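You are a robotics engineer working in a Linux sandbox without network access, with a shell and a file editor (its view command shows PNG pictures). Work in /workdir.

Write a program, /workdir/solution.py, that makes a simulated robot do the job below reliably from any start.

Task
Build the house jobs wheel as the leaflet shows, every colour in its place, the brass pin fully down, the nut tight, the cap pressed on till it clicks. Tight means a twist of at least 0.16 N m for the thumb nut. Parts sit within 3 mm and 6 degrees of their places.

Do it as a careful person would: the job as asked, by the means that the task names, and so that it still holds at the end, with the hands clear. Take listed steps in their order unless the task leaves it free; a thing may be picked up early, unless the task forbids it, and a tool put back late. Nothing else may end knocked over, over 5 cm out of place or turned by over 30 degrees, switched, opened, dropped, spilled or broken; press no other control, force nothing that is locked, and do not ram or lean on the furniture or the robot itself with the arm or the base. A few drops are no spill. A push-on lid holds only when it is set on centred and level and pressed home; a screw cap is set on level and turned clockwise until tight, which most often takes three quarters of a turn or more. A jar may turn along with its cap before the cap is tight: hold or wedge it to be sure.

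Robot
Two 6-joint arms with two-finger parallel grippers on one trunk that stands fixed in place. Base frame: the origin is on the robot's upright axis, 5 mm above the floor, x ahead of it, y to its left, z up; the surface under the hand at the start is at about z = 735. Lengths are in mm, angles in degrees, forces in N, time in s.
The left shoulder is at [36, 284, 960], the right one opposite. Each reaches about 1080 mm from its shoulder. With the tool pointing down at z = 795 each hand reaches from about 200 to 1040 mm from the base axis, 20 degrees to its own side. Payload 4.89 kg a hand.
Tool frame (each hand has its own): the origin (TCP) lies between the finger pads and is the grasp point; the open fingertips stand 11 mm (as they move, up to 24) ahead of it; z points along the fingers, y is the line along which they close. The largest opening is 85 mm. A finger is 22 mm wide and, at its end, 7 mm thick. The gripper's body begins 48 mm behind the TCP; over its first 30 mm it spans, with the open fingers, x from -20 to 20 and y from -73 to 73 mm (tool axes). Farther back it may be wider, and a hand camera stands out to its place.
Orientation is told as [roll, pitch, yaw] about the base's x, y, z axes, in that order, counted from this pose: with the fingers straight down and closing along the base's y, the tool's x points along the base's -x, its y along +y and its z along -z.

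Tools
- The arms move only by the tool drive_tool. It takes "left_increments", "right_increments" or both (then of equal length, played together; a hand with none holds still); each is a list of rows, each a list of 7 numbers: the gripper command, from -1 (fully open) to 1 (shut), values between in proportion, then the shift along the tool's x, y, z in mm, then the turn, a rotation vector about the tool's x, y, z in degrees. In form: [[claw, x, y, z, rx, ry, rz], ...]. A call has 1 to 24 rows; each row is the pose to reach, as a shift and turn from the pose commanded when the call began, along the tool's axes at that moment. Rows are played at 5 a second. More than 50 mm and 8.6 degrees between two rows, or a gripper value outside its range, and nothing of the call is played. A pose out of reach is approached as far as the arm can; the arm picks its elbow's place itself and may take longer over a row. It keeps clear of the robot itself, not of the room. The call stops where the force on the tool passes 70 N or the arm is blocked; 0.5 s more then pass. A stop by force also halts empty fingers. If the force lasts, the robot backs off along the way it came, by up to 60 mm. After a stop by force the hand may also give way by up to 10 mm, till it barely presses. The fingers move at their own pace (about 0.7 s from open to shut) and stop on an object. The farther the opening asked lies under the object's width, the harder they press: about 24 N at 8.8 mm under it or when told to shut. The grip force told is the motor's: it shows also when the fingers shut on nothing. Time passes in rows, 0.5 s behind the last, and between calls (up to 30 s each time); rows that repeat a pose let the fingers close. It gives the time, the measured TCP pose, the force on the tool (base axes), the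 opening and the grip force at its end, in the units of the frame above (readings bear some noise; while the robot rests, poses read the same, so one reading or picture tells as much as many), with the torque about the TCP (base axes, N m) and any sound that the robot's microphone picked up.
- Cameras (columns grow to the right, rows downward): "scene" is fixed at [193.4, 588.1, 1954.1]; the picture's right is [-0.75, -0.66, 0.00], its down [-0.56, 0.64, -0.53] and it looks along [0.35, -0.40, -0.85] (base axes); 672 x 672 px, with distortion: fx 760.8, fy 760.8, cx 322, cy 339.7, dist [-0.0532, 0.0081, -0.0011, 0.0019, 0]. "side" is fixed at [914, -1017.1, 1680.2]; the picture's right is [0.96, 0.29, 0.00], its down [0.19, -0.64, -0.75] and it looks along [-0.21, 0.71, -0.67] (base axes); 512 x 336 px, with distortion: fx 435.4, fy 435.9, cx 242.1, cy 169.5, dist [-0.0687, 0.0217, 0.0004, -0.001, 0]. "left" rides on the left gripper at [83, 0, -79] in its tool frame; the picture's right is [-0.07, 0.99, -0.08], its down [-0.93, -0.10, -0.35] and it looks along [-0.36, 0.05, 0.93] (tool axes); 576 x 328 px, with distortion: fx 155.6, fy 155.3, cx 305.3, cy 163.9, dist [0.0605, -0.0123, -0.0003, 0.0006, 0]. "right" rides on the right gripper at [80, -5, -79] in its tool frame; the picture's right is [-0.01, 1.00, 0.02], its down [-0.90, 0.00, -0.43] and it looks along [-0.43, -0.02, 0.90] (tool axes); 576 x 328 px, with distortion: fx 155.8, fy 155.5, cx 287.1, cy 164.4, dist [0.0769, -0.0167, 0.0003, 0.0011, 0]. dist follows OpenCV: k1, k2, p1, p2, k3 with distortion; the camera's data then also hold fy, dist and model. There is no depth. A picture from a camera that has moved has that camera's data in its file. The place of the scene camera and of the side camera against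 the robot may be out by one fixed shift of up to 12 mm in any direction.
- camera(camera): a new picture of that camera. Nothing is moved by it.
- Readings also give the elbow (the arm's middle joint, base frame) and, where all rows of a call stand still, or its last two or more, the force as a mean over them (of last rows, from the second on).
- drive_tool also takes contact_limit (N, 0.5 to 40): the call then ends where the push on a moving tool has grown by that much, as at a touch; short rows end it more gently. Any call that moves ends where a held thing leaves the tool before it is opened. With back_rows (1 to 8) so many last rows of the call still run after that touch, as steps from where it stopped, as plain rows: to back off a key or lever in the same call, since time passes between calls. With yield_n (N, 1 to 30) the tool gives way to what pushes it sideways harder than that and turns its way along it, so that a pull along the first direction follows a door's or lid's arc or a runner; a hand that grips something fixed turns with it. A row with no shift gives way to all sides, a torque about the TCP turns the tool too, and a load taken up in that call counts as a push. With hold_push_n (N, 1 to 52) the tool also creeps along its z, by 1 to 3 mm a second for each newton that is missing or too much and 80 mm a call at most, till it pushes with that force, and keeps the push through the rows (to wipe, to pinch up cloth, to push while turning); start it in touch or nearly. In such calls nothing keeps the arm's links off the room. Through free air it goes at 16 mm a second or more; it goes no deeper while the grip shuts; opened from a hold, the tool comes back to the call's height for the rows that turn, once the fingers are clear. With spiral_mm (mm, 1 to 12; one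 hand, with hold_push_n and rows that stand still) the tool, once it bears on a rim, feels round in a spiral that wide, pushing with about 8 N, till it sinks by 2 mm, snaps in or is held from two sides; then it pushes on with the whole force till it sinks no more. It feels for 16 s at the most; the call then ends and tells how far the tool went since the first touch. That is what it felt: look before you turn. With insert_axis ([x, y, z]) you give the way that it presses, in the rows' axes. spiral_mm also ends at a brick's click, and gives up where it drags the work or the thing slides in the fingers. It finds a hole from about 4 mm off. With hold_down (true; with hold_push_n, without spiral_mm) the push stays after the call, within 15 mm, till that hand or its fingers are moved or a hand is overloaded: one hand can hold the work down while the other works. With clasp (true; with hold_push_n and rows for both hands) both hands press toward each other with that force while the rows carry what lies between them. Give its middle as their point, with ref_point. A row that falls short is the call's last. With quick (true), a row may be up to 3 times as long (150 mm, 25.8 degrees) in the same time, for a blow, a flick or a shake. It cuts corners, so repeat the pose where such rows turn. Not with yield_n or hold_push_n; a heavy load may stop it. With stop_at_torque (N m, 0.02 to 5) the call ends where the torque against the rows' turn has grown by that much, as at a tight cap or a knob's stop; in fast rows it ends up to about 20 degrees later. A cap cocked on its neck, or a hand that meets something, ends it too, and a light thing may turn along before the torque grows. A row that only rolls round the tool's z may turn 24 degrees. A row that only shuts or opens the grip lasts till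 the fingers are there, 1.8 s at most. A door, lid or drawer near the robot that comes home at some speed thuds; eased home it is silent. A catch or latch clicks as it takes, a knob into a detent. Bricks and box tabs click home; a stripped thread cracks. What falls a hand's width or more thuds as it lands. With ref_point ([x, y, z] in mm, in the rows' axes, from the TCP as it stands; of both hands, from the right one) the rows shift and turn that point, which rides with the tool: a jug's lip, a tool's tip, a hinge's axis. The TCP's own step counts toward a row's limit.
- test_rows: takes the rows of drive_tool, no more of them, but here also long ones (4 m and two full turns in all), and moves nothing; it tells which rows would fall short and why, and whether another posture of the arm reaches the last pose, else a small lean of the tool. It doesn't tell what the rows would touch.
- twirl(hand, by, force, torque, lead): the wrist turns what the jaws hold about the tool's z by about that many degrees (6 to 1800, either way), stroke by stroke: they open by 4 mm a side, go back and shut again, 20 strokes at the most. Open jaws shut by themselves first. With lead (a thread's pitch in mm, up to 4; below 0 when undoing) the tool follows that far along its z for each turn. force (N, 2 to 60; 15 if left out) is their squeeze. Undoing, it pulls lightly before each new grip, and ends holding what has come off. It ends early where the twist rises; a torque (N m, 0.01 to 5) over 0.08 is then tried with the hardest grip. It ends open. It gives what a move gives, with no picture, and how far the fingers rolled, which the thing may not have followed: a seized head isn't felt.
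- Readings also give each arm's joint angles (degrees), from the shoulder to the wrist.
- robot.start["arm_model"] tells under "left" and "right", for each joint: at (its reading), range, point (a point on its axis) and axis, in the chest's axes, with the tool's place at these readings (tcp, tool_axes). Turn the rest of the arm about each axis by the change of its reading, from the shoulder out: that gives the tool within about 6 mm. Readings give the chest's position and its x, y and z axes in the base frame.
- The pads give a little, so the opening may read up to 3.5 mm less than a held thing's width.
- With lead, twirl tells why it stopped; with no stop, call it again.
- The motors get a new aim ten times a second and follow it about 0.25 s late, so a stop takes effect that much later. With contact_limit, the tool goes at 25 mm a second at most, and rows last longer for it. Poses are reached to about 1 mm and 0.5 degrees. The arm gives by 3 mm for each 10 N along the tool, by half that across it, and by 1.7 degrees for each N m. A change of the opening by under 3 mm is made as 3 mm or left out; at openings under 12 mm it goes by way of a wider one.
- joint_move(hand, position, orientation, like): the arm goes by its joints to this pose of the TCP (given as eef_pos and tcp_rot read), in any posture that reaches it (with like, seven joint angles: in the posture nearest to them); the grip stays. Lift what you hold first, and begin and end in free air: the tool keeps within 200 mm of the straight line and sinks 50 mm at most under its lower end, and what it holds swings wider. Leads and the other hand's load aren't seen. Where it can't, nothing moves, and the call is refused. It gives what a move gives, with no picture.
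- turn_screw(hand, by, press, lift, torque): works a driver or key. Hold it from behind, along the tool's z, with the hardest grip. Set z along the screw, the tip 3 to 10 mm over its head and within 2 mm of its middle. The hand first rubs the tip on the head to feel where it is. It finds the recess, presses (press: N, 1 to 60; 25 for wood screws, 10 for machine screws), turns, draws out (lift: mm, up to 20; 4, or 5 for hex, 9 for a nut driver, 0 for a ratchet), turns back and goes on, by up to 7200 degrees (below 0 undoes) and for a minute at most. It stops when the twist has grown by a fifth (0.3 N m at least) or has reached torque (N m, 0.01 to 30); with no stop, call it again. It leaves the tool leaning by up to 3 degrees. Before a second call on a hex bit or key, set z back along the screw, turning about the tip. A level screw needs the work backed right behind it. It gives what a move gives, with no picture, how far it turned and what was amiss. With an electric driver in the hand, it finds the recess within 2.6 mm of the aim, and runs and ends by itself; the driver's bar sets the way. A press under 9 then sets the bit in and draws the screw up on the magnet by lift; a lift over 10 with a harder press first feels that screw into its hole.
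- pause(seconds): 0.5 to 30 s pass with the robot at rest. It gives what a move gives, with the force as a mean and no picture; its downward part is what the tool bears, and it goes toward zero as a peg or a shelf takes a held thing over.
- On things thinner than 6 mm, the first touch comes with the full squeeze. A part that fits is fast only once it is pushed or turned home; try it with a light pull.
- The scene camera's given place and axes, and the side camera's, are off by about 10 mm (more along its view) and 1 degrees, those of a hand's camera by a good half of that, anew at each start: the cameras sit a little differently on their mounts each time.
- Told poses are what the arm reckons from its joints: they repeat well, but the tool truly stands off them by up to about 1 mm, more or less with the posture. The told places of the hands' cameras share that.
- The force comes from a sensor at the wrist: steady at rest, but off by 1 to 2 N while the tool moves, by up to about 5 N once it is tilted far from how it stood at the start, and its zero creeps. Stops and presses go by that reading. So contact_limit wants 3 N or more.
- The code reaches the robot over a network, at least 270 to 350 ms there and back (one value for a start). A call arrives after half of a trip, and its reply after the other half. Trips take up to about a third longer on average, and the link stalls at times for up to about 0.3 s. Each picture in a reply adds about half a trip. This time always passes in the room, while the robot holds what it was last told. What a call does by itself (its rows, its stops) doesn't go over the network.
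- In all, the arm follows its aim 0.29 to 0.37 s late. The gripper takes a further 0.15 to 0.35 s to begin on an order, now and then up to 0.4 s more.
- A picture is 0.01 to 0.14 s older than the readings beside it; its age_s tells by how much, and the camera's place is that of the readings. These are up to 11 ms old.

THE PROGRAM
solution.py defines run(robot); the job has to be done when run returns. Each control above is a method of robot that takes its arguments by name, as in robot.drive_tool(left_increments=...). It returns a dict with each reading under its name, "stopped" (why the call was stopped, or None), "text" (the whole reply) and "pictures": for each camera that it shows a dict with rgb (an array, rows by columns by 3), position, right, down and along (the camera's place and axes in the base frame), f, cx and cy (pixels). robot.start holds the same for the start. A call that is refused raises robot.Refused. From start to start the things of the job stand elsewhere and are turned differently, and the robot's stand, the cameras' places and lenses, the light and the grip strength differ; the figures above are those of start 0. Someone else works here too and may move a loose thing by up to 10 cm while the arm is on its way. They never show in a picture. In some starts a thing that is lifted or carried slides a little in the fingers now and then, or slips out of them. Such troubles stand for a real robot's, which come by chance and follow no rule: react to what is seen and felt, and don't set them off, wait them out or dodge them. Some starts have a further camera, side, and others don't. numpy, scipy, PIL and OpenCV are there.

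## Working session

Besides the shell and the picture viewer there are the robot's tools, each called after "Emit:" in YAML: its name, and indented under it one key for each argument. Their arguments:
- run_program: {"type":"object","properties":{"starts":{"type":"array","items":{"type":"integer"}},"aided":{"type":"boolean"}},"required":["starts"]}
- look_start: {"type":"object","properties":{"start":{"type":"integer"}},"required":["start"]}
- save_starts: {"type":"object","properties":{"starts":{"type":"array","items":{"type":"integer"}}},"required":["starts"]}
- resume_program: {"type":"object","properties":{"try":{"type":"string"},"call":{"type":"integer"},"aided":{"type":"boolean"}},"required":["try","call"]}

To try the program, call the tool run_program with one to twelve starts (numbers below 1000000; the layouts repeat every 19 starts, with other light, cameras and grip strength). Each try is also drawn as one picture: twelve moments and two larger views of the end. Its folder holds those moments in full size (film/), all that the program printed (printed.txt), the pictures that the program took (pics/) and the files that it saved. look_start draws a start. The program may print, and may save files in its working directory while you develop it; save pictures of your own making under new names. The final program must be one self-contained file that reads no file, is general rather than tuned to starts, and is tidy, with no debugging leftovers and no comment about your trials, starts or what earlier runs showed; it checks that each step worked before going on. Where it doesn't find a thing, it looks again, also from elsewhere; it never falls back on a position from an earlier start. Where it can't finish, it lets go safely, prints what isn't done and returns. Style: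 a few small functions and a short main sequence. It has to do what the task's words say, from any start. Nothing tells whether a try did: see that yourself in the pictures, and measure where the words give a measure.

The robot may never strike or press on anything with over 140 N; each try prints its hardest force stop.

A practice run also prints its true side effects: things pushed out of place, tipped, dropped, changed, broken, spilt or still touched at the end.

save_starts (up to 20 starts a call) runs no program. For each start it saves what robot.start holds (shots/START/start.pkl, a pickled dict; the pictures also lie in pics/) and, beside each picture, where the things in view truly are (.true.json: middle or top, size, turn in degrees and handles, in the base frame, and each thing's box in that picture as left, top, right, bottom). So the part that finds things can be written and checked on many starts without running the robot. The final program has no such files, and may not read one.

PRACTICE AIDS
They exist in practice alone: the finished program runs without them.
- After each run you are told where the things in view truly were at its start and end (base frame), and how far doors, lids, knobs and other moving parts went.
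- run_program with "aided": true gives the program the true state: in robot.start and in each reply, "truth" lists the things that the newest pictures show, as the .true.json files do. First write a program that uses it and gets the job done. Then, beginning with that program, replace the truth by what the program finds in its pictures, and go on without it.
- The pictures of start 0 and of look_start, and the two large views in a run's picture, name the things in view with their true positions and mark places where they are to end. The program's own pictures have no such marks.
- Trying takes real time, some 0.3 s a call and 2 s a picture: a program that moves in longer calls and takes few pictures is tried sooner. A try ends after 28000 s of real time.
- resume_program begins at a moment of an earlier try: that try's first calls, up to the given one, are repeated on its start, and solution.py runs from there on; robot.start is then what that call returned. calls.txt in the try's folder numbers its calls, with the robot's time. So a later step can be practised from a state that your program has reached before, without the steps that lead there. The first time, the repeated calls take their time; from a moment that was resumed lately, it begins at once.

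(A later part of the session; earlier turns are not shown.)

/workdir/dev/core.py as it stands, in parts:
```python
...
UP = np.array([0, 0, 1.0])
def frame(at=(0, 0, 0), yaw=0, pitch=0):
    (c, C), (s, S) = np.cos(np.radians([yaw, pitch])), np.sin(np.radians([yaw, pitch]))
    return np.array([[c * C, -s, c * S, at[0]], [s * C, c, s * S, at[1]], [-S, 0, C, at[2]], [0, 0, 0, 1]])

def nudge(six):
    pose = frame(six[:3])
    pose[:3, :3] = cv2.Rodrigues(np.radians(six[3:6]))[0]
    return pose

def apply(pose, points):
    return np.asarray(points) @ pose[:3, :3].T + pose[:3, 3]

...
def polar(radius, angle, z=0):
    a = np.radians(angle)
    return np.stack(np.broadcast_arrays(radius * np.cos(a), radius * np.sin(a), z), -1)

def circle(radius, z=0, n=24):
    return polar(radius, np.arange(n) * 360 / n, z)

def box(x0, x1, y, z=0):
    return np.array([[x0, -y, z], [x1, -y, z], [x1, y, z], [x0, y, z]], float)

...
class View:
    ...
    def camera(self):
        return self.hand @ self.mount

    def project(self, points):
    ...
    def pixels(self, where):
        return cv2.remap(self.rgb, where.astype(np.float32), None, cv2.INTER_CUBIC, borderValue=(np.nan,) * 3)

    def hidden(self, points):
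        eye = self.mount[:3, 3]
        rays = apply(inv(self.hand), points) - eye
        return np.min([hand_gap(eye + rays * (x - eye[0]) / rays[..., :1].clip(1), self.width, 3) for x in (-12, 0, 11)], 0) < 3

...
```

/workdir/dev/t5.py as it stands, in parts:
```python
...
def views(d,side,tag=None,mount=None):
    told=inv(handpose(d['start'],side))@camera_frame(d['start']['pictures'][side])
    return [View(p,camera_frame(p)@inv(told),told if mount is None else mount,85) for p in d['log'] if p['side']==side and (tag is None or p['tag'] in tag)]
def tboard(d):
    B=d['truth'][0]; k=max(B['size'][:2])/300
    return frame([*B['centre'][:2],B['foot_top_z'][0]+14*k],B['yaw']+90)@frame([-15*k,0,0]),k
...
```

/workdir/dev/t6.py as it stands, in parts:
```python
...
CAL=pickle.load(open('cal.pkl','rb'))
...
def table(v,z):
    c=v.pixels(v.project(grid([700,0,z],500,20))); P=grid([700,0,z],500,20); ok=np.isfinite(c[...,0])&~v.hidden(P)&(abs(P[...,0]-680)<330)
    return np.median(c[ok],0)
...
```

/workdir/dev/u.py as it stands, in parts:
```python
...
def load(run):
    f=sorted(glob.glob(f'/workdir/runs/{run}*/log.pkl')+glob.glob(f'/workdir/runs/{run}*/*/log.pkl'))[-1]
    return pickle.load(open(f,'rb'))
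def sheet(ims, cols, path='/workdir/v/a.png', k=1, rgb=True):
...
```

View /workdir/v/a.png

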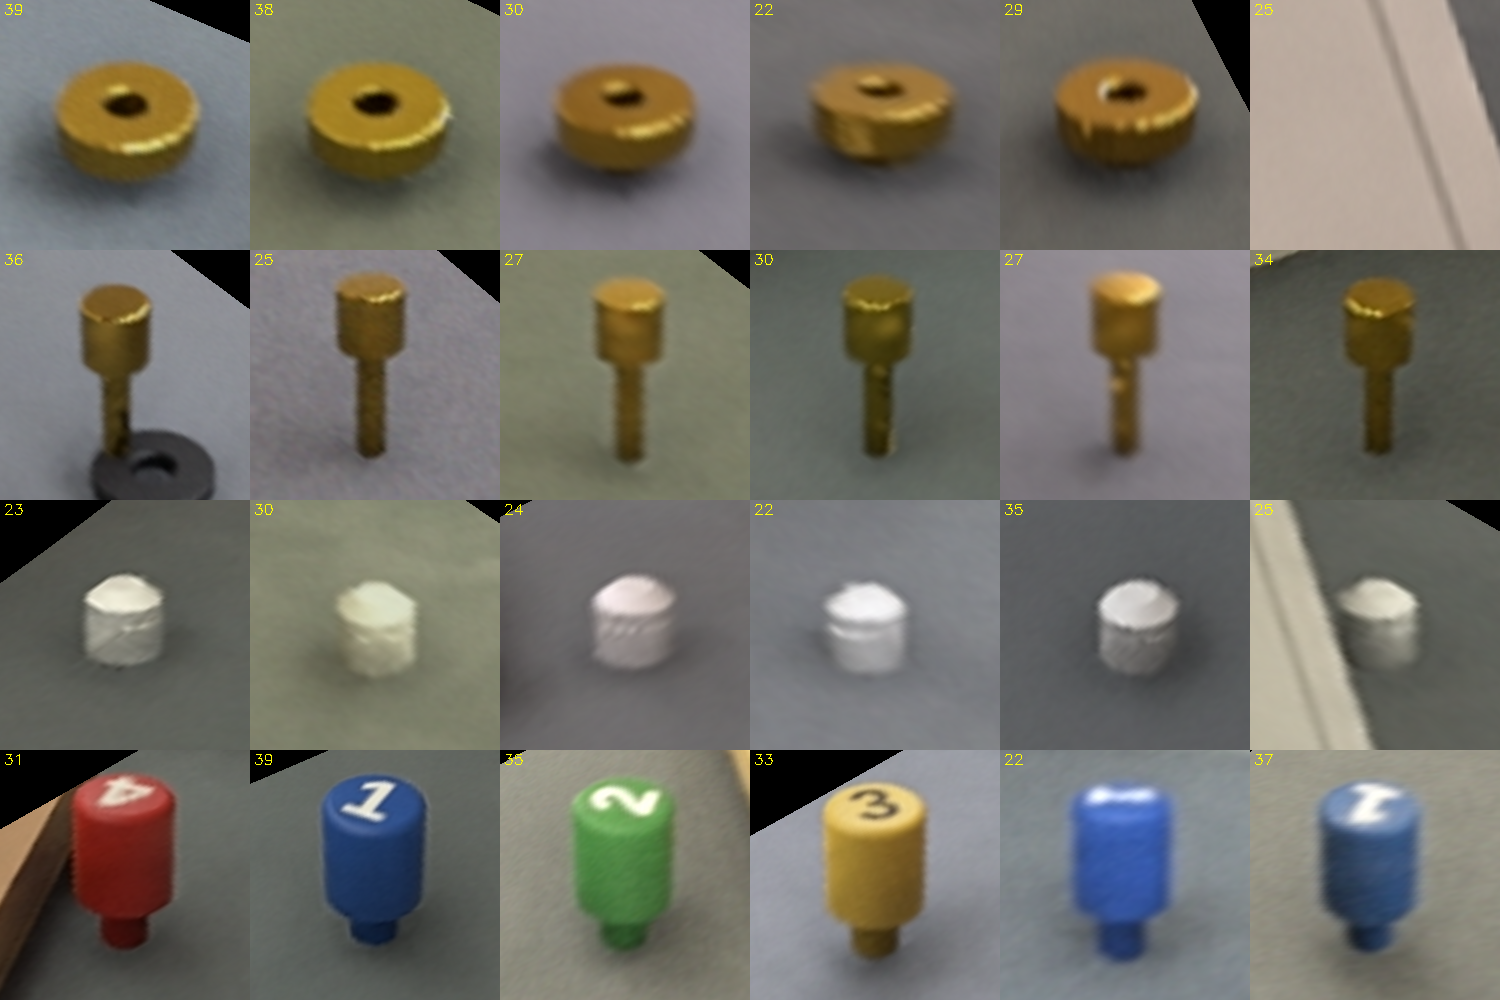

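View /workdir/v/b.png

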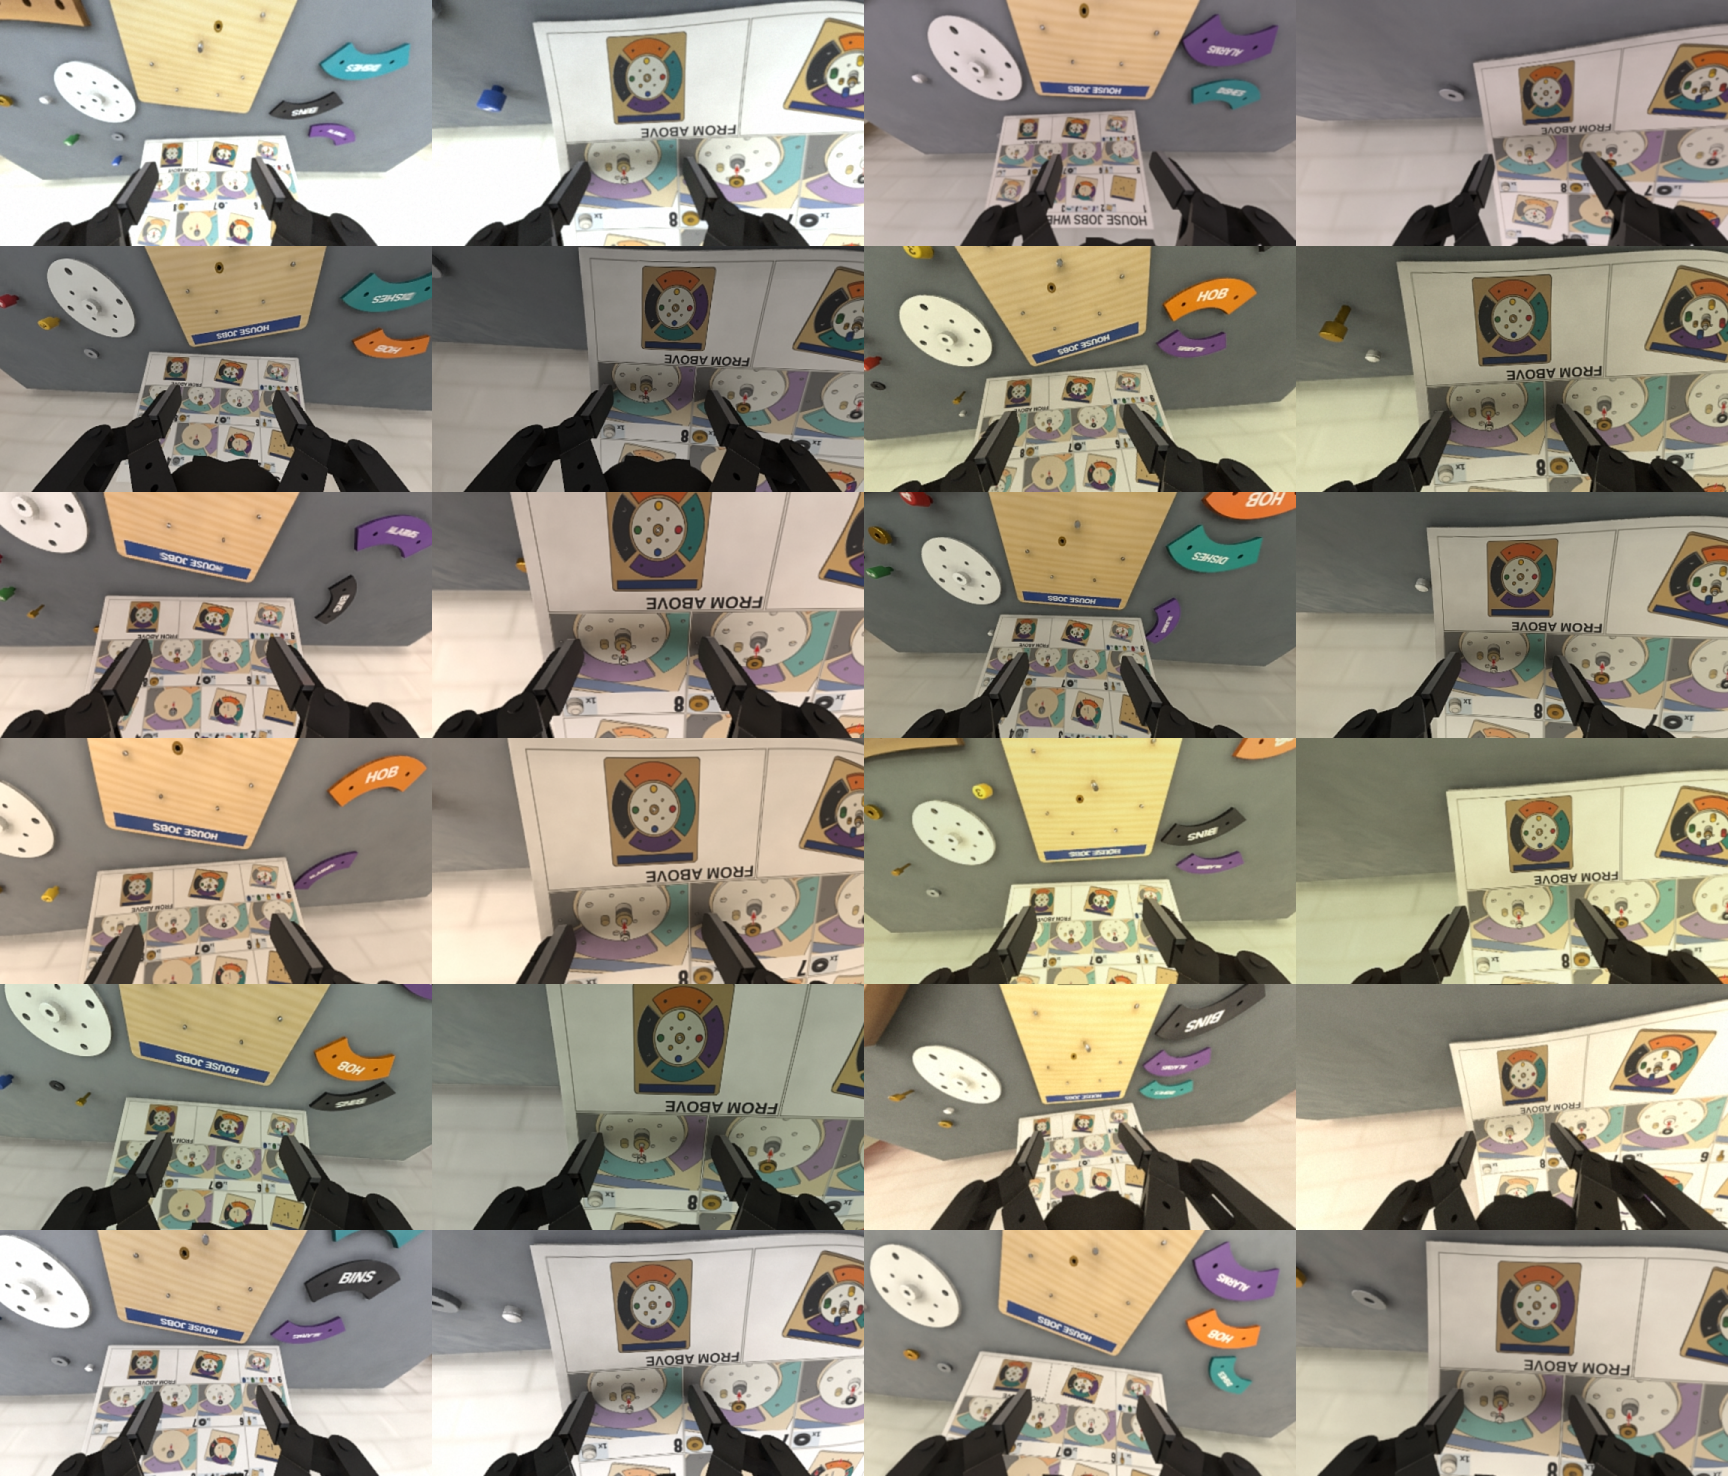

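```bash
cd /workdir/dev && cat > core2.py <<'E'
from core import *
from collections import namedtuple

def grid(centre, half, step):
    ticks = np.arange(-half, half + step / 2, step)
    return np.stack(np.meshgrid(ticks, ticks, [0]), -1)[:, :, 0] + centre

def loop(corners, depth=0, step=12):
    points = np.concatenate([np.linspace(a, b, int(norm(b - a) / step) + 1, endpoint=False) for a, b in zip(corners, np.roll(corners, -1, 0))])
    normal = np.cross(np.roll(points, -1, 0) - np.roll(points, 1, 0), UP)[:, :2]
    ends = np.c_[points, normal / norm(normal, axis=1, keepdims=True), np.full(len(points), depth)]
    return np.stack([ends, np.roll(ends, -1, 0)], 1)

def holed(outer, radius, centres):
    return np.concatenate([outer, *[loop(circle(radius, 0, 8)[::-1] + c) for c in centres]])

def silhouette(outline, poses, eye):
    to_eye = (inv(poses) @ [*eye, 1])[..., None, None, :2] - outline[..., :2]
    facing = (to_eye * outline[..., 3:5]).sum(-1) / norm(to_eye, axis=-1)
    local = outline[..., :3] - UP * (outline[..., 5] * (.5 + 2 * facing).clip(0, 1))[..., None]
    return local @ np.swapaxes(poses[..., None, :3, :3], -1, -2) + poses[..., None, None, :3, 3]

def scaled(k):
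    return np.diag([k, k, k, 1.])

HUES = {'teal': (-176, 20, .7), 'blue': (-145, 20, .7), 'purple': (-78, 35, .4), 'red': (3, 22, 1), 'orange': (36, 16, 1.1),
        'yellow': (50, 22, 1.1), 'green': (120, 35, .45), 'wood': (45, 28, .36)}
GREYS = {'white': (.3, 9, .45), 'grey': (-.1, .6, .2), 'black': (-9, -.15, -.35)}
CHROMA = np.exp(2j * np.pi / 3 * np.arange(3))

def tint(colour):
    if colour in GREYS:
        return np.full(3, 1 / 3 / GREYS[colour][2])
    hue, _, strength = HUES[colour]
    return (CHROMA / np.exp(1j * np.radians(hue))).real / strength

def looks(colour, shade):
    chroma = shade @ CHROMA
    if colour in GREYS:
        return (abs(chroma) < .22) & (shade.mean(-1) > GREYS[colour][0]) & (shade.mean(-1) < GREYS[colour][1])
    hue, spread, strength = HUES[colour]
    return (abs(np.angle(chroma / np.exp(1j * np.radians(hue)), deg=True)) < spread) & (abs(chroma) > .4 * strength)

Shape = namedtuple('Shape', 'colour outline step turns')
ARC = np.linspace(-41, 41, 13)
PLATE = holed(loop(np.r_[polar(125, ARC, 9), polar(80, -ARC, 9)] - [102.3, 0, 0], 9, 9), 3.3, polar(102.3, np.array([-27, 27]), 9) - [102.3, 0, 0])
PLATE = loop(np.r_[polar(125, ARC, 9), polar(80, -ARC, 9)] - [102.3, 0, 0], 9, 9)
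QUARTERS = np.arange(4) * 90
WHEEL = holed(holed(loop(circle(72, 8, 40)), 5.3, polar(56, QUARTERS, 8)), 3.5, polar(36, QUARTERS + 45, 8))
BOARD2 = np.r_[loop(box(-135, 165, 135)), loop(box(132.6, 158.2, 119.5, 1)[::-1])]
SHAPES = {
    **{c + ' plate': Shape(c, PLATE, 4, range(0, 360, 6)) for c in ('teal', 'black', 'orange', 'purple')},
    **{c + ' peg': Shape(c, loop(circle(10, 33), 24), 2, [0]) for c in ('blue', 'green', 'yellow', 'red')},
    'spacer': Shape('grey', holed(loop(circle(15, 9)), 4.5, [9 * UP]), 2, [0]),
    'wheel': Shape('white', WHEEL, 3, range(0, 90, 5)),
    'pin': Shape('yellow', np.r_[loop(circle(6.8, 37.5, 16), 13), loop(circle(2.6, 14, 12), 14)[2:10]], 1.5, [0]),
    'washer': Shape('black', loop(circle(13, 5), 5), 2, [0]),
    'nut': Shape('yellow', loop(circle(14, 13.5), 8), 2, [0]),
    'cap': Shape('white', loop(circle(7.5, 11.5, 16)), 1.5, [0]),
}
SHAPES['pin']=Shape('yellow', loop(circle(6.8, 37.5, 16), 13), 1.5, [0])

def shades(view, where):
    return np.log((view.pixels(where).clip(0) + 8) / (view.table + 8))

def across(view, segments):
    ends = view.project(segments)
    normal = (ends[..., 1, :] - ends[..., 0, :])[..., ::-1] * [-1, 1]
    return ends.mean(-2), normal / (norm(normal, axis=-1, keepdims=True) + 1e-9)

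def contrast(view, shape, poses, outline):
    eye = view.camera[:3, 3]
    middle, normal = across(view, silhouette(outline, poses, eye))
    normal *= (.6 + shape.step * view.lens['f'] / norm(poses[:, :3, 3] - eye, axis=1) * .8)[:, None, None]
    inside, outside = shades(view, middle - normal), shades(view, middle + normal)
    return np.nan_to_num(np.tanh(2 * (inside - outside) @ tint(shape.colour)).clip(0) * looks(shape.colour, inside)).mean(1)

def search(view, shape, centre, half, k, free=None):
    places = grid(centre, half, shape.step)
    tops = places + UP * k * shape.outline[0, 0, 2]
    likely = ndimage.uniform_filter(looks(shape.colour, shades(view, view.project(tops))) * 1., 7) > .4
    likely[likely] = ~view.hidden(tops[likely]) & free(tops[likely])
    poses = np.tile([frame(yaw=turn) @ scaled(k) for turn in shape.turns], (likely.sum(), 1, 1, 1))
    poses[..., :3, 3] = places[likely][:, None]
    poses = poses.reshape(-1, 4, 4)
    if not len(poses):
        return 0, None
    for outline in (shape.outline[::len(shape.outline) // 8], shape.outline):
        scores = np.concatenate([contrast(view, shape, poses[i:i + 4000], outline) for i in range(0, len(poses), 4000)])
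        poses = poses[np.argsort(-scores)[:600]]
    return scores.max(), poses[0]
E
cat > t8.py <<'E'
from t6 import *
from core2 import *
NAME={'teal plate':'dishes plate','black plate':'bins plate','orange plate':'hob plate','purple plate':'alarms plate','spacer':'spacer','wheel':'rota wheel','pin':'stop pin','washer':'washer','nut':'thumb nut','cap':'end cap'}
def truepos(d,n,k):
    o=[]
    for t in d['truth']:
        if t['name']==NAME.get(n,'room peg'):
            o.append(np.array(t['centre'][:2])+(polar(9.4*k,t['yaw']+90)[:2] if 'plate' in n else 0))
    return np.array(o)
def freefn(d,v,z,T):
    if not d['leaf']: return lambda P:P[:,0]<T[0,3]+170
    l=d['leaf'][0]; W=l['size'][0]; F=inv(frame([*l['centre'][:2],z],l['yaw']+90)@frame([-l['size'][1]/2,0,0],0,-54))
    def free(P):
        e,p=apply(F,v.camera[:3,3]),apply(F,P); c=e+(p-e)*e[2]/(e[2]-p[:,2:])
        return ~((p[:,2]<0)&(c[:,0]>-3)&(abs(c[:,1])<W/2+3))&(P[:,0]<l['centre'][0]+100)
    return free
if __name__=='__main__':
  for r in RUNS[int(sys.argv[1])::2]:
    d=load(r); T,k=tboard(d); x=CAL[r,'right'][0]; k=x[4]/100; z=x[2]-14*k; print(r); 
    for n,sh in SHAPES.items():
        if len(sys.argv)>2 and n not in sys.argv[2:]: continue
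        side='left' if 'plate' in n else 'right'
        if (r,side)==('007_start7','left'): continue
        t0=time.time(); good=[];bad=[]
        for v in views(d,side,['survey','over','leafover'],CAL[r,side][1]):
            v.table=table(v,z)
            s,P=search(v,sh,np.r_[v.hand[:2,3],z],330,k,freefn(d,v,z,T))
            if s>0:
                tp=truepos(d,n,k); e=norm(tp-P[:2,3],axis=1).min() if len(tp) else 0
                if e<10: good.append(round(s,2))
                else:
                    o=min(d['truth'],key=lambda t:norm(t['centre'][:2]-P[:2,3])); bad.append((round(s,2),o['name'],round(norm(o['centre'][:2]-P[:2,3]))))
        g=sorted(good)[::-1][:3]; b=sorted(bad)[::-1][:1]
        if not g or g[0]<.8 or (b and b[0][0]>g[0]-.2) or time.time()-t0>8: print('  ',n,*g,'|',*(b[0] if b else []),'%.1fs'%(time.time()-t0))
E
export OMP_NUM_THREADS=1; (python t8.py 0 > o0.txt 2>&1 &) ; time python t8.py 1; sleep 20; cat o0.txt
```

```text
007_start7
   green peg 0.75 0.73 0.69 | 0.36 room peg 19 0.2s
   yellow peg 0.81 0.79 | 0.86 thumb nut 6 0.3s
   red peg 0.79 0.71 | 0.33 stop pin 210 0.2s
   pin 0.8 0.7 0.53 | 0.66 thumb nut 21 0.4s
   cap 0.97 0.97 0.96 | 0.82 jobs board 117 0.6s
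008_start22
   black plate 0.63 | 0.77 bins plate 17 7.7s
   yellow peg 0.91 0.9 0.85 | 0.93 thumb nut 6 0.3s
   pin 0.84 0.83 0.78 | 0.78 thumb nut 27 0.4s
   nut 0.93 0.92 0.86 | 0.8 room peg 5 0.3s
   cap 0.99 0.95 | 0.89 jobs board 138 0.6s
008_start5
   black plate | 0.72 bins plate 24 6.9s
   yellow peg 0.9 0.85 0.77 | 0.93 thumb nut 5 0.6s
   pin 0.8 0.73 | 0.86 jobs board 26 1.0s
   cap 0.99 0.98 0.98 | 0.89 jobs board 153 0.7s
008_start27
   yellow peg 0.8 0.68 0.65 | 0.83 thumb nut 5 0.2s
   pin 0.78 0.75 | 0.8 room peg 22 0.3s
   nut 0.89 0.89 | 0.75 room peg 6 0.2s
   cap 0.91 0.87 | 0.9 jobs board 126 0.5s
008_start29
   black plate | 0.76 bins plate 24 3.9s
   blue peg 0.78 0.68 0.56 | 0.39 jobs board 159 0.1s
   green peg 0.68 0.57 0.51 | 0.37 room peg 13 0.1s
   yellow peg 0.76 0.63 | 0.69 thumb nut 5 0.2s
   red peg 0.73 0.65 | 0.3 washer 249 0.4s
   pin 0.7 | 0.68 room peg 21 0.3s
   nut 0.76 0.66 | 0.69 room peg 13 0.2s
   cap 0.94 0.91 | 0.89 jobs board 146 0.5s
008_start31
   blue peg 0.84 0.65 0.59 | 0.65 jobs board 147 0.2s
   green peg 0.72 0.7 0.53 | 0.1s
   yellow peg 0.86 0.85 0.72 | 0.69 thumb nut 7 0.3s
   spacer 0.99 | 0.89 rota wheel 3 2.0s
   pin 0.81 0.73 0.67 | 0.66 thumb nut 25 0.4s
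008_start34
   blue peg 0.75 0.66 0.5 | 0.53 end cap 61 0.1s
   green peg 0.76 0.75 0.71 | 0.32 room peg 17 0.1s
   yellow peg 0.79 0.77 | 0.48 thumb nut 10 0.3s
   red peg 0.76 0.6 0.51 | 0.53 room peg 12 0.3s
   pin 0.77 0.76 0.72 | 0.8 thumb nut 29 0.4s
   nut 0.86 | 0.76 room peg 14 0.3s
007_start1
   blue peg 0.56 0.46 | 0.54 hob plate 126 0.2s
   green peg 0.77 0.64 | 0.4 room peg 16 0.1s
   yellow peg 0.88 0.82 0.69 | 0.9 thumb nut 4 0.3s
   pin 0.83 | 0.75 room peg 7 0.4s
   nut 0.88 0.85 0.84 | 0.79 room peg 11 0.3s
008_start21
   yellow peg 0.87 0.87 0.86 | 0.89 thumb nut 4 0.3s
   pin 0.82 0.8 0.78 | 0.75 jobs board 25 0.4s
   nut 0.91 0.86 0.85 | 0.73 room peg 14 0.2s
   cap 1.0 0.99 0.99 | 0.83 jobs board 131 0.6s
008_start23
008_start25
   red peg 0.78 | 0.3 room peg 272 0.1s
   spacer 0.99 0.99 | 0.81 rota wheel 5 2.1s
   pin 0.8 0.66 0.62 | 0.73 thumb nut 28 0.3s
   cap 0.97 0.96 | 0.84 jobs board 129 0.5s
008_start28
   black plate | 0.81 bins plate 21 3.5s
   spacer 0.99 0.97 | 0.87 rota wheel 4 1.9s
   pin 0.83 0.79 0.77 | 0.8 room peg 23 0.4s
   cap 0.99 0.98 0.98 | 0.83 jobs board 142 0.5s
008_start11
   pin 0.79 0.7 0.67 | 0.67 thumb nut 14 0.4s
008_start14
   yellow peg 0.87 0.86 | 0.71 thumb nut 3 0.3s
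   spacer 0.97 0.96 | 0.87 rota wheel 7 1.7s
   pin 0.79 0.77 0.74 | 0.68 thumb nut 15 0.4s
   cap 0.97 0.9 0.9 | 0.8 jobs board 146 0.6s
real	1m36.356s
user	1m35.019s
sys	0m0.573s
```

```bash
cd /workdir/dev && cat > dr.py <<'E'
from t8 import *
def show(v,seg,half=None,size=220,text=''):
    uv=v.project(seg); c=(uv.min((0,1))+uv.max((0,1)))/2; half=half or np.ptp(uv,axis=(0,1)).max()*.75+4
    s=size/2/half; g=(np.arange(size)-size/2)/s
    im=np.nan_to_num(v.pixels(np.stack(np.meshgrid(g,g),-1)+c)).clip(0,255).astype(np.uint8)
    for m in (uv.mean(1)-c)*s+size/2: cv2.circle(im,tuple(np.round(m).astype(int).tolist()),1,(255,0,255),-1)
    cv2.putText(im,text,(3,14),0,.42,(255,255,0),1); return im
E
cat > t9.py <<'E'
from dr import *
ims=[]
for r in('008_start29','007_start1','008_start5','008_start22'):
    d=load(r); T,k=tboard(d); x=CAL[r,'right'][0]; k=x[4]/100; z=x[2]-14*k
    for n in('black plate','green peg','yellow peg','pin'):
        side='left' if 'plate' in n else 'right'; sh=SHAPES[n]; C=[]
        for v in views(d,side,['survey','over','leafover'],CAL[r,side][1]):
            v.table=table(v,z); s,P=search(v,sh,np.r_[v.hand[:2,3],z],330,k,freefn(d,v,z,T))
            if s>0: C.append((s,show(v,silhouette(sh.outline,P,v.camera[:3,3]),size=190,text='%s %.2f'%(n,s))))
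        C.sort(key=lambda c:-c[0]); ims+=[c[1] for c in C[:2]]
sheet(ims,8)
E
python t9.py
```

```text
(no output)
```

View /workdir/v/a.png

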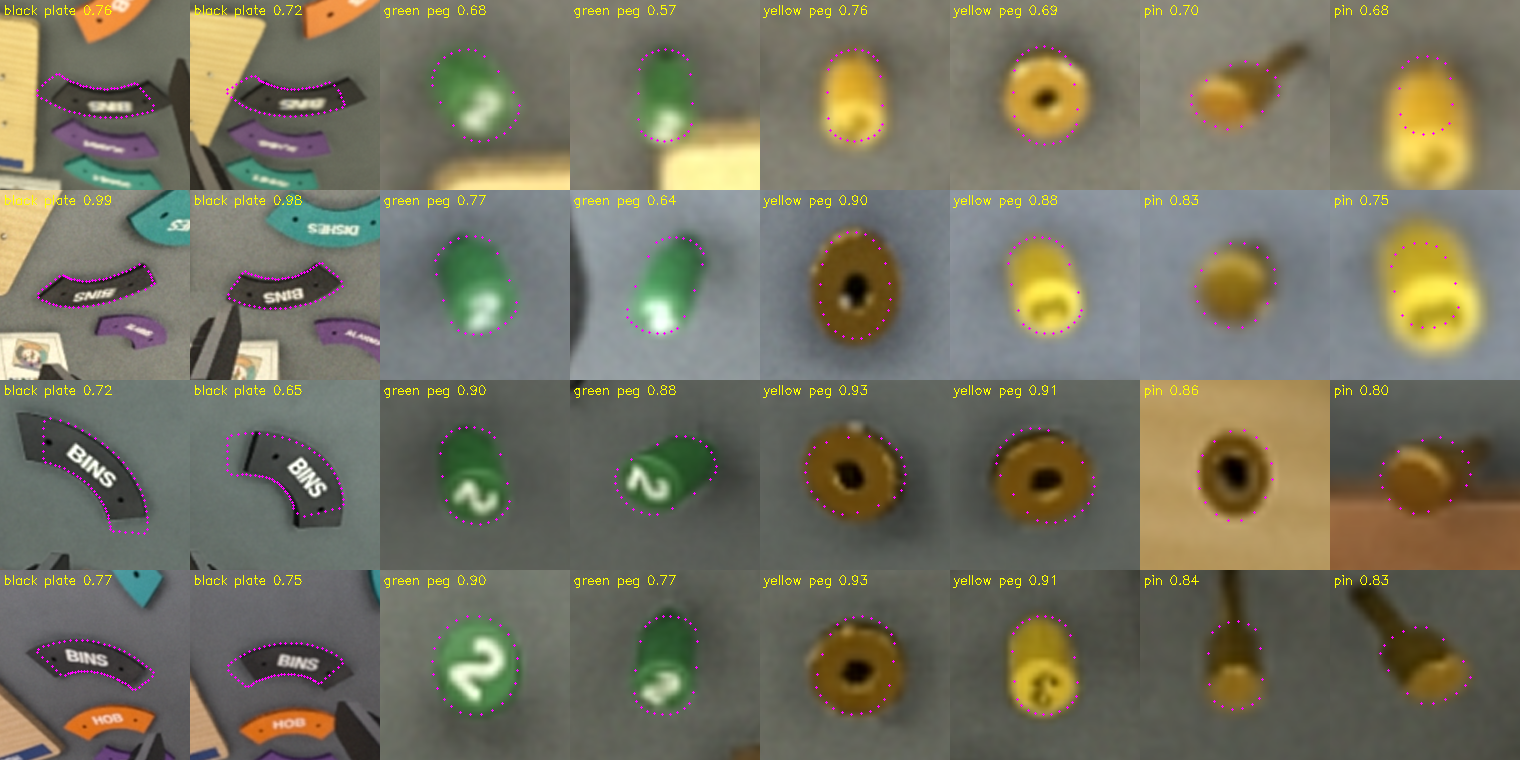

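```bash
cd /workdir/dev && cat >> core2.py <<'E'

def sees(view, points):
    return np.isfinite(view.pixels(view.project(points)[:, None])[:, 0, 0]) & ~view.hidden(points) & view.free(points)

def sees(view, points):
    where = view.project(points)
    return ((where > 8) & (where < np.array(view.rgb.shape[1::-1]) - 8)).all(-1) & ~view.hidden(points) & view.free(points)

def search(views, shape, centre, half, k):
    places = grid(centre, half, shape.step)
    top = UP * k * shape.outline[0, 0, 2]
    likely = np.zeros(places.shape[:2], bool)
    for view in views:
        alike = ndimage.uniform_filter(looks(shape.colour, shades(view, view.project(places + top))) * 1., 9) > .25
        likely[alike] |= sees(view, places[alike] + top)
    poses = np.tile([frame(yaw=turn) @ scaled(k) for turn in shape.turns], (likely.sum(), 1, 1, 1))
    poses[..., :3, 3] = places[likely][:, None]
    poses = poses.reshape(-1, 4, 4)
    if not len(poses):
        return 0, None
    for outline in (shape.outline[::len(shape.outline) // 8], shape.outline):
        scores, count = np.zeros(len(poses)), np.full(len(poses), .3)
        for view in views:
            seen = np.flatnonzero(sees(view, poses[:, :3, 3] + top))
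            count[seen] += 1
            for i in range(0, len(seen), 4000):
                scores[seen[i:i + 4000]] += contrast(view, shape, poses[seen[i:i + 4000]], outline)
        if outline is shape.outline: search.all=(scores/count,poses)
        poses = poses[np.argsort(-scores / count)[:1500]]
    return max(scores / count), poses[0]

def fit2(views, shape, place, size, reaches):
    def misses(x):
        pose = place(x)
        return [((view.project(silhouette(shape.outline[found], pose, view.camera[:3, 3]).mean(1)) - spot) * normal).sum(1) for view, (found, spot, normal, _) in zip(views, edges)]
    x = np.zeros(size)
    t = tint(shape.colour); t = t / abs(t).sum()
    if shape.colour in HUES: t = t*2
    for reach in reaches:
        pose = place(x)
        edges = [view.edges(silhouette(shape.outline, pose, view.camera[:3, 3]), t, reach) for view in views]
        x = x + least_squares(lambda d: np.concatenate([*misses(x + d), .02 * d]), 0 * x, loss='cauchy', f_scale=reach / 5, max_nfev=15).x
    return place(x), [np.sum(abs(miss) < .9) / max(edge[3], 8) for miss, edge in zip(misses(x), edges)], misses(x)

def refine(views, shape, pose, axes, reaches=(3, 2)):
    return fit2(views, shape, lambda x: pose @ nudge(x @ np.eye(6)[axes]), len(axes), reaches)
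E
cat > t10.py <<'E'
from dr import *
for r in RUNS[int(sys.argv[1])::2]:
    d=load(r); T,k=tboard(d); x=CAL[r,'right'][0]; k=x[4]/100; z=x[2]-14*k; print(r); 
    for n,sh in SHAPES.items():
        if len(sys.argv)>2 and n not in sys.argv[2:]: continue
        side='left' if 'plate' in n else 'right'
        if (r,side)==('007_start7','left'): continue
        t0=time.time(); V=views(d,side,['survey','over','leafover'],CAL[r,side][1])
        for v in V: v.table=table(v,z); v.free=freefn(d,v,z,T)
        s,P=search(V,sh,np.r_[700,200 if side=='left' else -200,z],450,k)
        S,Q=search.all; far=norm(Q[:,:2,3]-P[:2,3],axis=1)>30; s2=S[far].max() if far.any() else 0
        tp=truepos(d,n,k); e=norm(tp-P[:2,3],axis=1).min() if len(tp) else -1
        if s<.55 or s2>s-.12 or abs(e)>4 or time.time()-t0>8: print('  ',n,'%.2f %.2f e%.1f'%(s,s2,e),'%.1fs'%(time.time()-t0),P[:2,3])
E
export OMP_NUM_THREADS=1; (python t10.py 0 > o0.txt 2>&1 &) ; time python t10.py 1; sleep 20; cat o0.txt
```

```text
007_start7
   green peg 0.54 0.04 e1.0 0.3s [ 582. -388.]
   pin 0.50 0.38 e0.7 0.9s [ 590.5 -624.5]
008_start22
   black plate 0.73 0.47 e2.1 29.9s [622. 402.]
   orange plate 0.85 0.58 e4.0 3.9s [730. 390.]
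008_start5
   black plate 0.74 0.45 e3.2 25.8s [414. 418.]
   orange plate 0.73 0.49 e2.3 11.8s [618. 358.]
008_start27
   black plate 0.79 0.58 e2.4 10.7s [910. 282.]
   orange plate 0.71 0.49 e1.7 8.7s [750. 350.]
008_start29
   black plate 0.77 0.54 e1.4 15.0s [790. 338.]
   green peg 0.49 0.04 e1.4 0.2s [612. -32.]
   pin 0.46 0.37 e0.5 0.6s [ 886.  -357.5]
008_start31
   black plate 0.83 0.62 e1.9 15.1s [510. 414.]
   pin 0.53 0.42 e1.0 0.8s [ 589. -347.]
008_start34
   black plate 0.92 0.61 e2.9 11.0s [770. 214.]
   blue peg 0.45 0.36 e1.0 0.3s [ 770. -454.]
   red peg 0.37 0.09 e2.0 0.3s [ 622. -204.]
   pin 0.60 0.50 e0.5 1.1s [ 505.  -297.5]
007_start1
   black plate 0.86 0.60 e2.7 16.2s [854. 278.]
   blue peg 0.44 0.32 e2.2 0.3s [1016. -300.]
   green peg 0.46 0.05 e1.0 0.3s [ 906. -364.]
   pin 0.53 0.48 e0.5 1.1s [ 527.5 -206. ]
008_start21
   black plate 0.79 0.51 e3.7 14.8s [634. 222.]
   orange plate 0.76 0.56 e4.3 8.4s [850. 330.]
008_start23
   blue peg 0.51 0.37 e2.0 0.3s [454. -40.]
   pin 0.55 0.46 e2.2 1.2s [ 901. -332.]
008_start25
   black plate 0.86 0.57 e2.5 12.2s [462. 274.]
   orange plate 0.84 0.58 e4.5 1.7s [694. 278.]
008_start28
   black plate 0.90 0.60 e0.8 14.3s [874. 206.]
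008_start11
   black plate 0.80 0.60 e1.5 8.8s [746. 306.]
   pin 0.48 0.40 e183.4 0.7s [ 487.  -456.5]
008_start14
   black plate 0.92 0.63 e0.9 20.0s [802. 326.]
real	4m7.082s
user	3m59.555s
sys	0m5.236s
```

```bash
cd /workdir/dev && cat > t11.py <<'E'
from dr import *
R={}
for r in RUNS:
    d=load(r); T,k=tboard(d); x=CAL[r,'right'][0]; k=x[4]/100; z=x[2]-14*k
    for n,sh in SHAPES.items():
        if len(sys.argv)>1 and n not in sys.argv[1:]: continue
        side='left' if 'plate' in n else 'right'
        if (r,side)==('007_start7','left'): continue
        ALL=views(d,side,None,CAL[r,side][1])
        for v in ALL: v.table=table(v,z) if v.lens['tag']==NAME.get(n,'room peg') else None; v.free=freefn(d,v,z,T)
        C=[(*search([v],sh,np.r_[v.hand[:2,3],z],30,k),v) for v in ALL if v.lens['tag']==NAME.get(n,'room peg')]
        if not C: continue
        s,P,v=max(C,key=lambda c:c[0])
        if P is None: continue
        ax=[0,1,5] if len(sh.turns)>1 else [0,1]
        P1,q,m=refine([v],sh,P,ax)
        c=P1[:3,3]; W=[w for w in ALL if sees(w,c+circle(15)).all() and norm(w.camera[:2,3]-c[:2])<.8*(w.camera[2,3]-z) and norm(w.camera[:3,3]-c)<300]
        P2,q2,m2=refine(W,sh,P1,ax+[2]) if len(W)>2 else (P1*np.nan,0,0)
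        tp=truepos(d,n,k); e=min(P1[:2,3]-tp,key=norm)
        R.setdefault(n,[]).append([s,q[0],np.mean(m[0]),np.std(m[0]),*(v.hand[:2,:2].T@e),*(v.hand[:2,:2].T@(P1-P2)[:2,3]),P2[2,3]-z])
print('score q mean std | ex ey vs truth | vs multi, dz')
for n,a in R.items(): print(n,len(a),'\n   med',np.nanmedian(a,0),'\n   min',np.nanmin(a,0),'\n   max',np.nanmax(a,0))
E
OMP_NUM_THREADS=1 python t11.py 2>&1 | grep -v -i warn
```

```text
score q mean std | ex ey vs truth | vs multi, dz
teal plate 10 
   med [ 0.72  0.92 -0.34  0.34  0.37  0.27  0.52  0.18  1.99] 
   min [ 0.7   0.65 -0.52  0.22 -0.51 -1.14  0.5   0.18 -0.28] 
   max [ 0.75  1.   -0.03  0.71  1.02  1.43  0.62  0.22  2.03]
orange plate 11 
   med [ 0.72  0.8  -0.44  0.4   0.36  0.04  0.6   0.05  1.29] 
   min [ 0.65  0.6  -0.72  0.23 -0.73 -1.42 -0.02 -0.68  0.63] 
   max [ 0.75  1.   -0.22  0.79  1.27  2.08  0.8   0.3   2.61]
green peg 14 
   med [ 0.71  0.73  0.5   0.49  0.67  0.08  0.17 -0.    0.35] 
   min [ 0.66  0.58  0.24  0.26 -0.51 -0.72 -0.75 -0.15 -1.68] 
   max [0.74 1.   0.76 0.74 1.68 0.86 1.27 0.13 1.16]
yellow peg 12 
   med [ 0.71  0.73  0.45  0.46  0.69 -0.42  0.51 -0.06  0.45] 
   min [ 0.67  0.67  0.29  0.26 -0.47 -0.74 -0.16 -0.38 -0.47] 
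   max [0.74 1.   0.61 0.75 1.34 0.42 0.99 0.37 1.01]
red peg 14 
   med [ 0.71  0.71  0.48  0.51  0.33  0.3   0.35 -0.07  0.48] 
   min [ 0.48  0.38  0.29  0.25 -1.81 -1.28 -0.29 -0.16 -1.07] 
   max [0.75 1.   0.64 1.14 1.25 3.84 0.83 0.26 0.94]
wheel 13 
   med [ 0.77  0.62 -0.32  0.81  0.05 -0.01  0.87  0.34  1.94] 
   min [ 0.68  0.45 -0.54  0.58 -0.98 -1.4   0.87  0.34  1.94] 
   max [ 0.77  0.71 -0.19  1.14  1.32  0.73  0.87  0.34  1.94]
pin 12 
   med [ 0.62  0.81  0.37  0.48  0.35  0.18  0.48 -0.01  0.33] 
   min [ 0.5   0.56 -0.12  0.3  -0.36 -0.79 -0.76 -0.3  -1.27] 
   max [0.65 0.94 0.66 0.6  5.09 0.53 3.1  0.35 4.09]
washer 12 
   med [ 0.77  1.    0.1   0.14  0.14  0.09 -0.07  0.03  0.01] 
   min [ 0.7   0.96  0.01  0.1  -0.36 -1.21 -0.89 -0.33 -1.87] 
   max [0.77 1.   0.27 0.32 1.51 0.79 0.67 0.32 1.48]
nut 13 
   med [ 0.71  0.62  0.68  0.76  0.25  0.09  0.17 -0.12 -0.38] 
   min [ 0.45  0.54  0.31  0.52 -0.9  -0.75 -1.3  -0.41 -1.04] 
   max [0.74 0.75 0.89 0.94 3.19 0.75 2.82 0.3  0.13]
cap 9 
   med [ 0.75  0.94 -0.3   0.28  0.61 -0.1   0.51 -0.16  1.03] 
   min [ 0.69  0.88 -0.37  0.18  0.31 -0.57  0.01 -0.34  0.23] 
   max [ 0.77  1.   -0.03  0.54  1.9   0.55  1.27  0.    2.64]
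blue peg 13 
   med [0.7  0.71 0.54 0.57 0.59 0.03 0.44 0.   0.03] 
   min [ 0.65  0.58  0.31  0.34 -0.59 -1.4  -0.67 -0.16 -1.23] 
   max [0.73 1.   0.74 0.84 2.63 0.51 1.48 0.31 1.59]
spacer 11 
   med [ 0.77  1.    0.07  0.25 -0.03 -0.14 -0.19 -0.05 -0.55] 
   min [ 0.77  0.97 -0.15  0.13 -0.56 -0.8  -0.53 -0.22 -1.13] 
   max [ 0.77  1.    0.26  0.33  1.36  0.81 -0.05 -0.03 -0.41]
black plate 8 
   med [ 0.7   0.68 -0.55  0.47 -0.18  0.36  0.21 -0.17  1.51] 
   min [ 0.43  0.45 -0.79  0.36 -3.85 -1.47 -0.16 -1.31  0.72] 
   max [ 0.76  0.9  -0.42  1.05  0.97  1.54  1.01  0.57  2.75]
purple plate 7 
   med [ 0.74  0.78 -0.35  0.48  0.4  -0.54  0.42 -0.09  1.53] 
   min [ 0.68  0.72 -0.59  0.27 -0.41 -1.49  0.14 -0.43  1.41] 
   max [ 0.75  1.   -0.08  0.61  1.29  1.5   0.7   0.29  1.9 ]
```

```bash
cd /workdir/dev && cat > t12.py <<'E'
from dr import *
def plate(R,r,a,top,dep): A=np.linspace(-a,a,13); return loop(np.r_[polar(R,A,top),polar(np.linspace(R,r,6)[1:-1],a,top),polar(r,-A,top),polar(np.linspace(r,R,6)[1:-1],-a,top)]-[102.3,0,0],dep,99)
M={'plate':(plate,[125,80,41,9,9]),
 'peg':(lambda r,t,d:loop(circle(r,t),d),[10,33,24]),
 'pin':(lambda r,t,d:loop(circle(r,t),d),[6.8,37.5,13]),
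 'nut':(lambda r,t,d:loop(circle(r,t),d),[14,13.5,8]),
 'washer':(lambda r,t,d:loop(circle(r,t),d),[13,5,5]),
 'cap':(lambda r,t,d:loop(circle(r,t),d),[7.5,11.5,0]),
 'spacer':(lambda r,t,h,t2:holed(loop(circle(r,t)),h,[t2*UP]),[15,9,4.5,9]),
 'wheel':(lambda r,t,a,b,c,e:holed(holed(loop(circle(r,t,40),0,99),a,polar(b,QUARTERS,t)),c,polar(e,QUARTERS+45,t)),[72,8,5.3,56,3.5,36])}
R={}; ims=[]
for r in RUNS:
    d=load(r); T,k=tboard(d); x=CAL[r,'right'][0]; z=x[2]-14*k
    for n,sh in SHAPES.items():
        side='left' if 'plate' in n else 'right'
        if (r,side)==('007_start7','left'): continue
        z=CAL[r,side][0][2]-14*k
        ALL=views(d,side,None,CAL[r,side][1])
        for v in ALL: v.table=table(v,z) if v.lens['tag']==NAME.get(n,'room peg') else None; v.free=freefn(d,v,z,T)
        C=[(*search([v],sh,np.r_[v.hand[:2,3],z],20,k),v) for v in ALL if v.lens['tag']==NAME.get(n,'room peg')]
        if not C: continue
        s,P,v=max(C,key=lambda c:c[0])
        if s<.55: continue
        ax=[0,1,5] if len(sh.turns)>1 else [0,1]
        P,q,m=refine([v],sh,P,ax)
        c=P[:3,3]; W=[w for w in ALL if sees(w,c+circle(15)).all() and norm(w.camera[:2,3]-c[:2])<1.1*(w.camera[2,3]-z) and norm(w.camera[:3,3]-c)<380]
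        if len(W)<3: continue
        f,p0=M[n.split()[-1]]; y=np.r_[0,0,0,p0]; t=tint(sh.colour); t=t/abs(t).sum()*2
        S=lambda y,w:silhouette(f(*y[3:]),P@frame([*y[:2],0],y[2]*(len(ax)-2)),w.camera[:3,3])
        for reach in(3,2,2):
            E=[w.edges(S(y,w),t,reach) for w in W]
            o=least_squares(lambda e:np.concatenate([((w.project(S(y+e,w).mean(1)[a])-b)*c).sum(1) for w,(a,b,c,_) in zip(W,E)]+[.02*e]),0*y,loss='cauchy',f_scale=.5,max_nfev=10); y=y+o.x
        R.setdefault(n.split()[-1],[]).append(np.r_[y[3:],np.median(abs(o.fun))])
        if r in('008_start21','008_start29','008_start11') and n not in('red peg','blue peg'):
            ims.append(show(v,S(y,v),size=260,text=n))
for n,a in R.items(): print(n,len(a),np.median(a,0),np.std(a,0))
sheet(ims,6)
E
OMP_NUM_THREADS=1 python t12.py 2>&1 | grep -v -i warn
```

```text
plate 34 [125.45  78.99  41.06   9.46   6.67   0.17] [0.61 0.51 0.22 0.73 2.17 0.1 ]
peg 49 [ 9.82 33.62 21.42  0.2 ] [0.1  0.75 0.45 0.05]
wheel 13 [73.26  8.39  5.58 56.    3.62 35.99  0.17] [0.16 0.78 0.13 0.13 0.1  0.07 0.04]
pin 11 [ 6.28 38.44 13.25  0.27] [0.17 1.14 0.26 0.07]
washer 12 [13.12  4.43  3.41  0.15] [0.11 0.86 0.66 0.04]
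nut 8 [13.55 14.03  5.57  0.27] [0.23 0.35 3.08 0.07]
cap 8 [ 7.79 11.57 -0.57  0.19] [0.03 0.75 0.23 0.04]
spacer 7 [14.91  8.56  4.87  8.81  0.17] [0.13 0.41 0.17 0.35 0.03]
```

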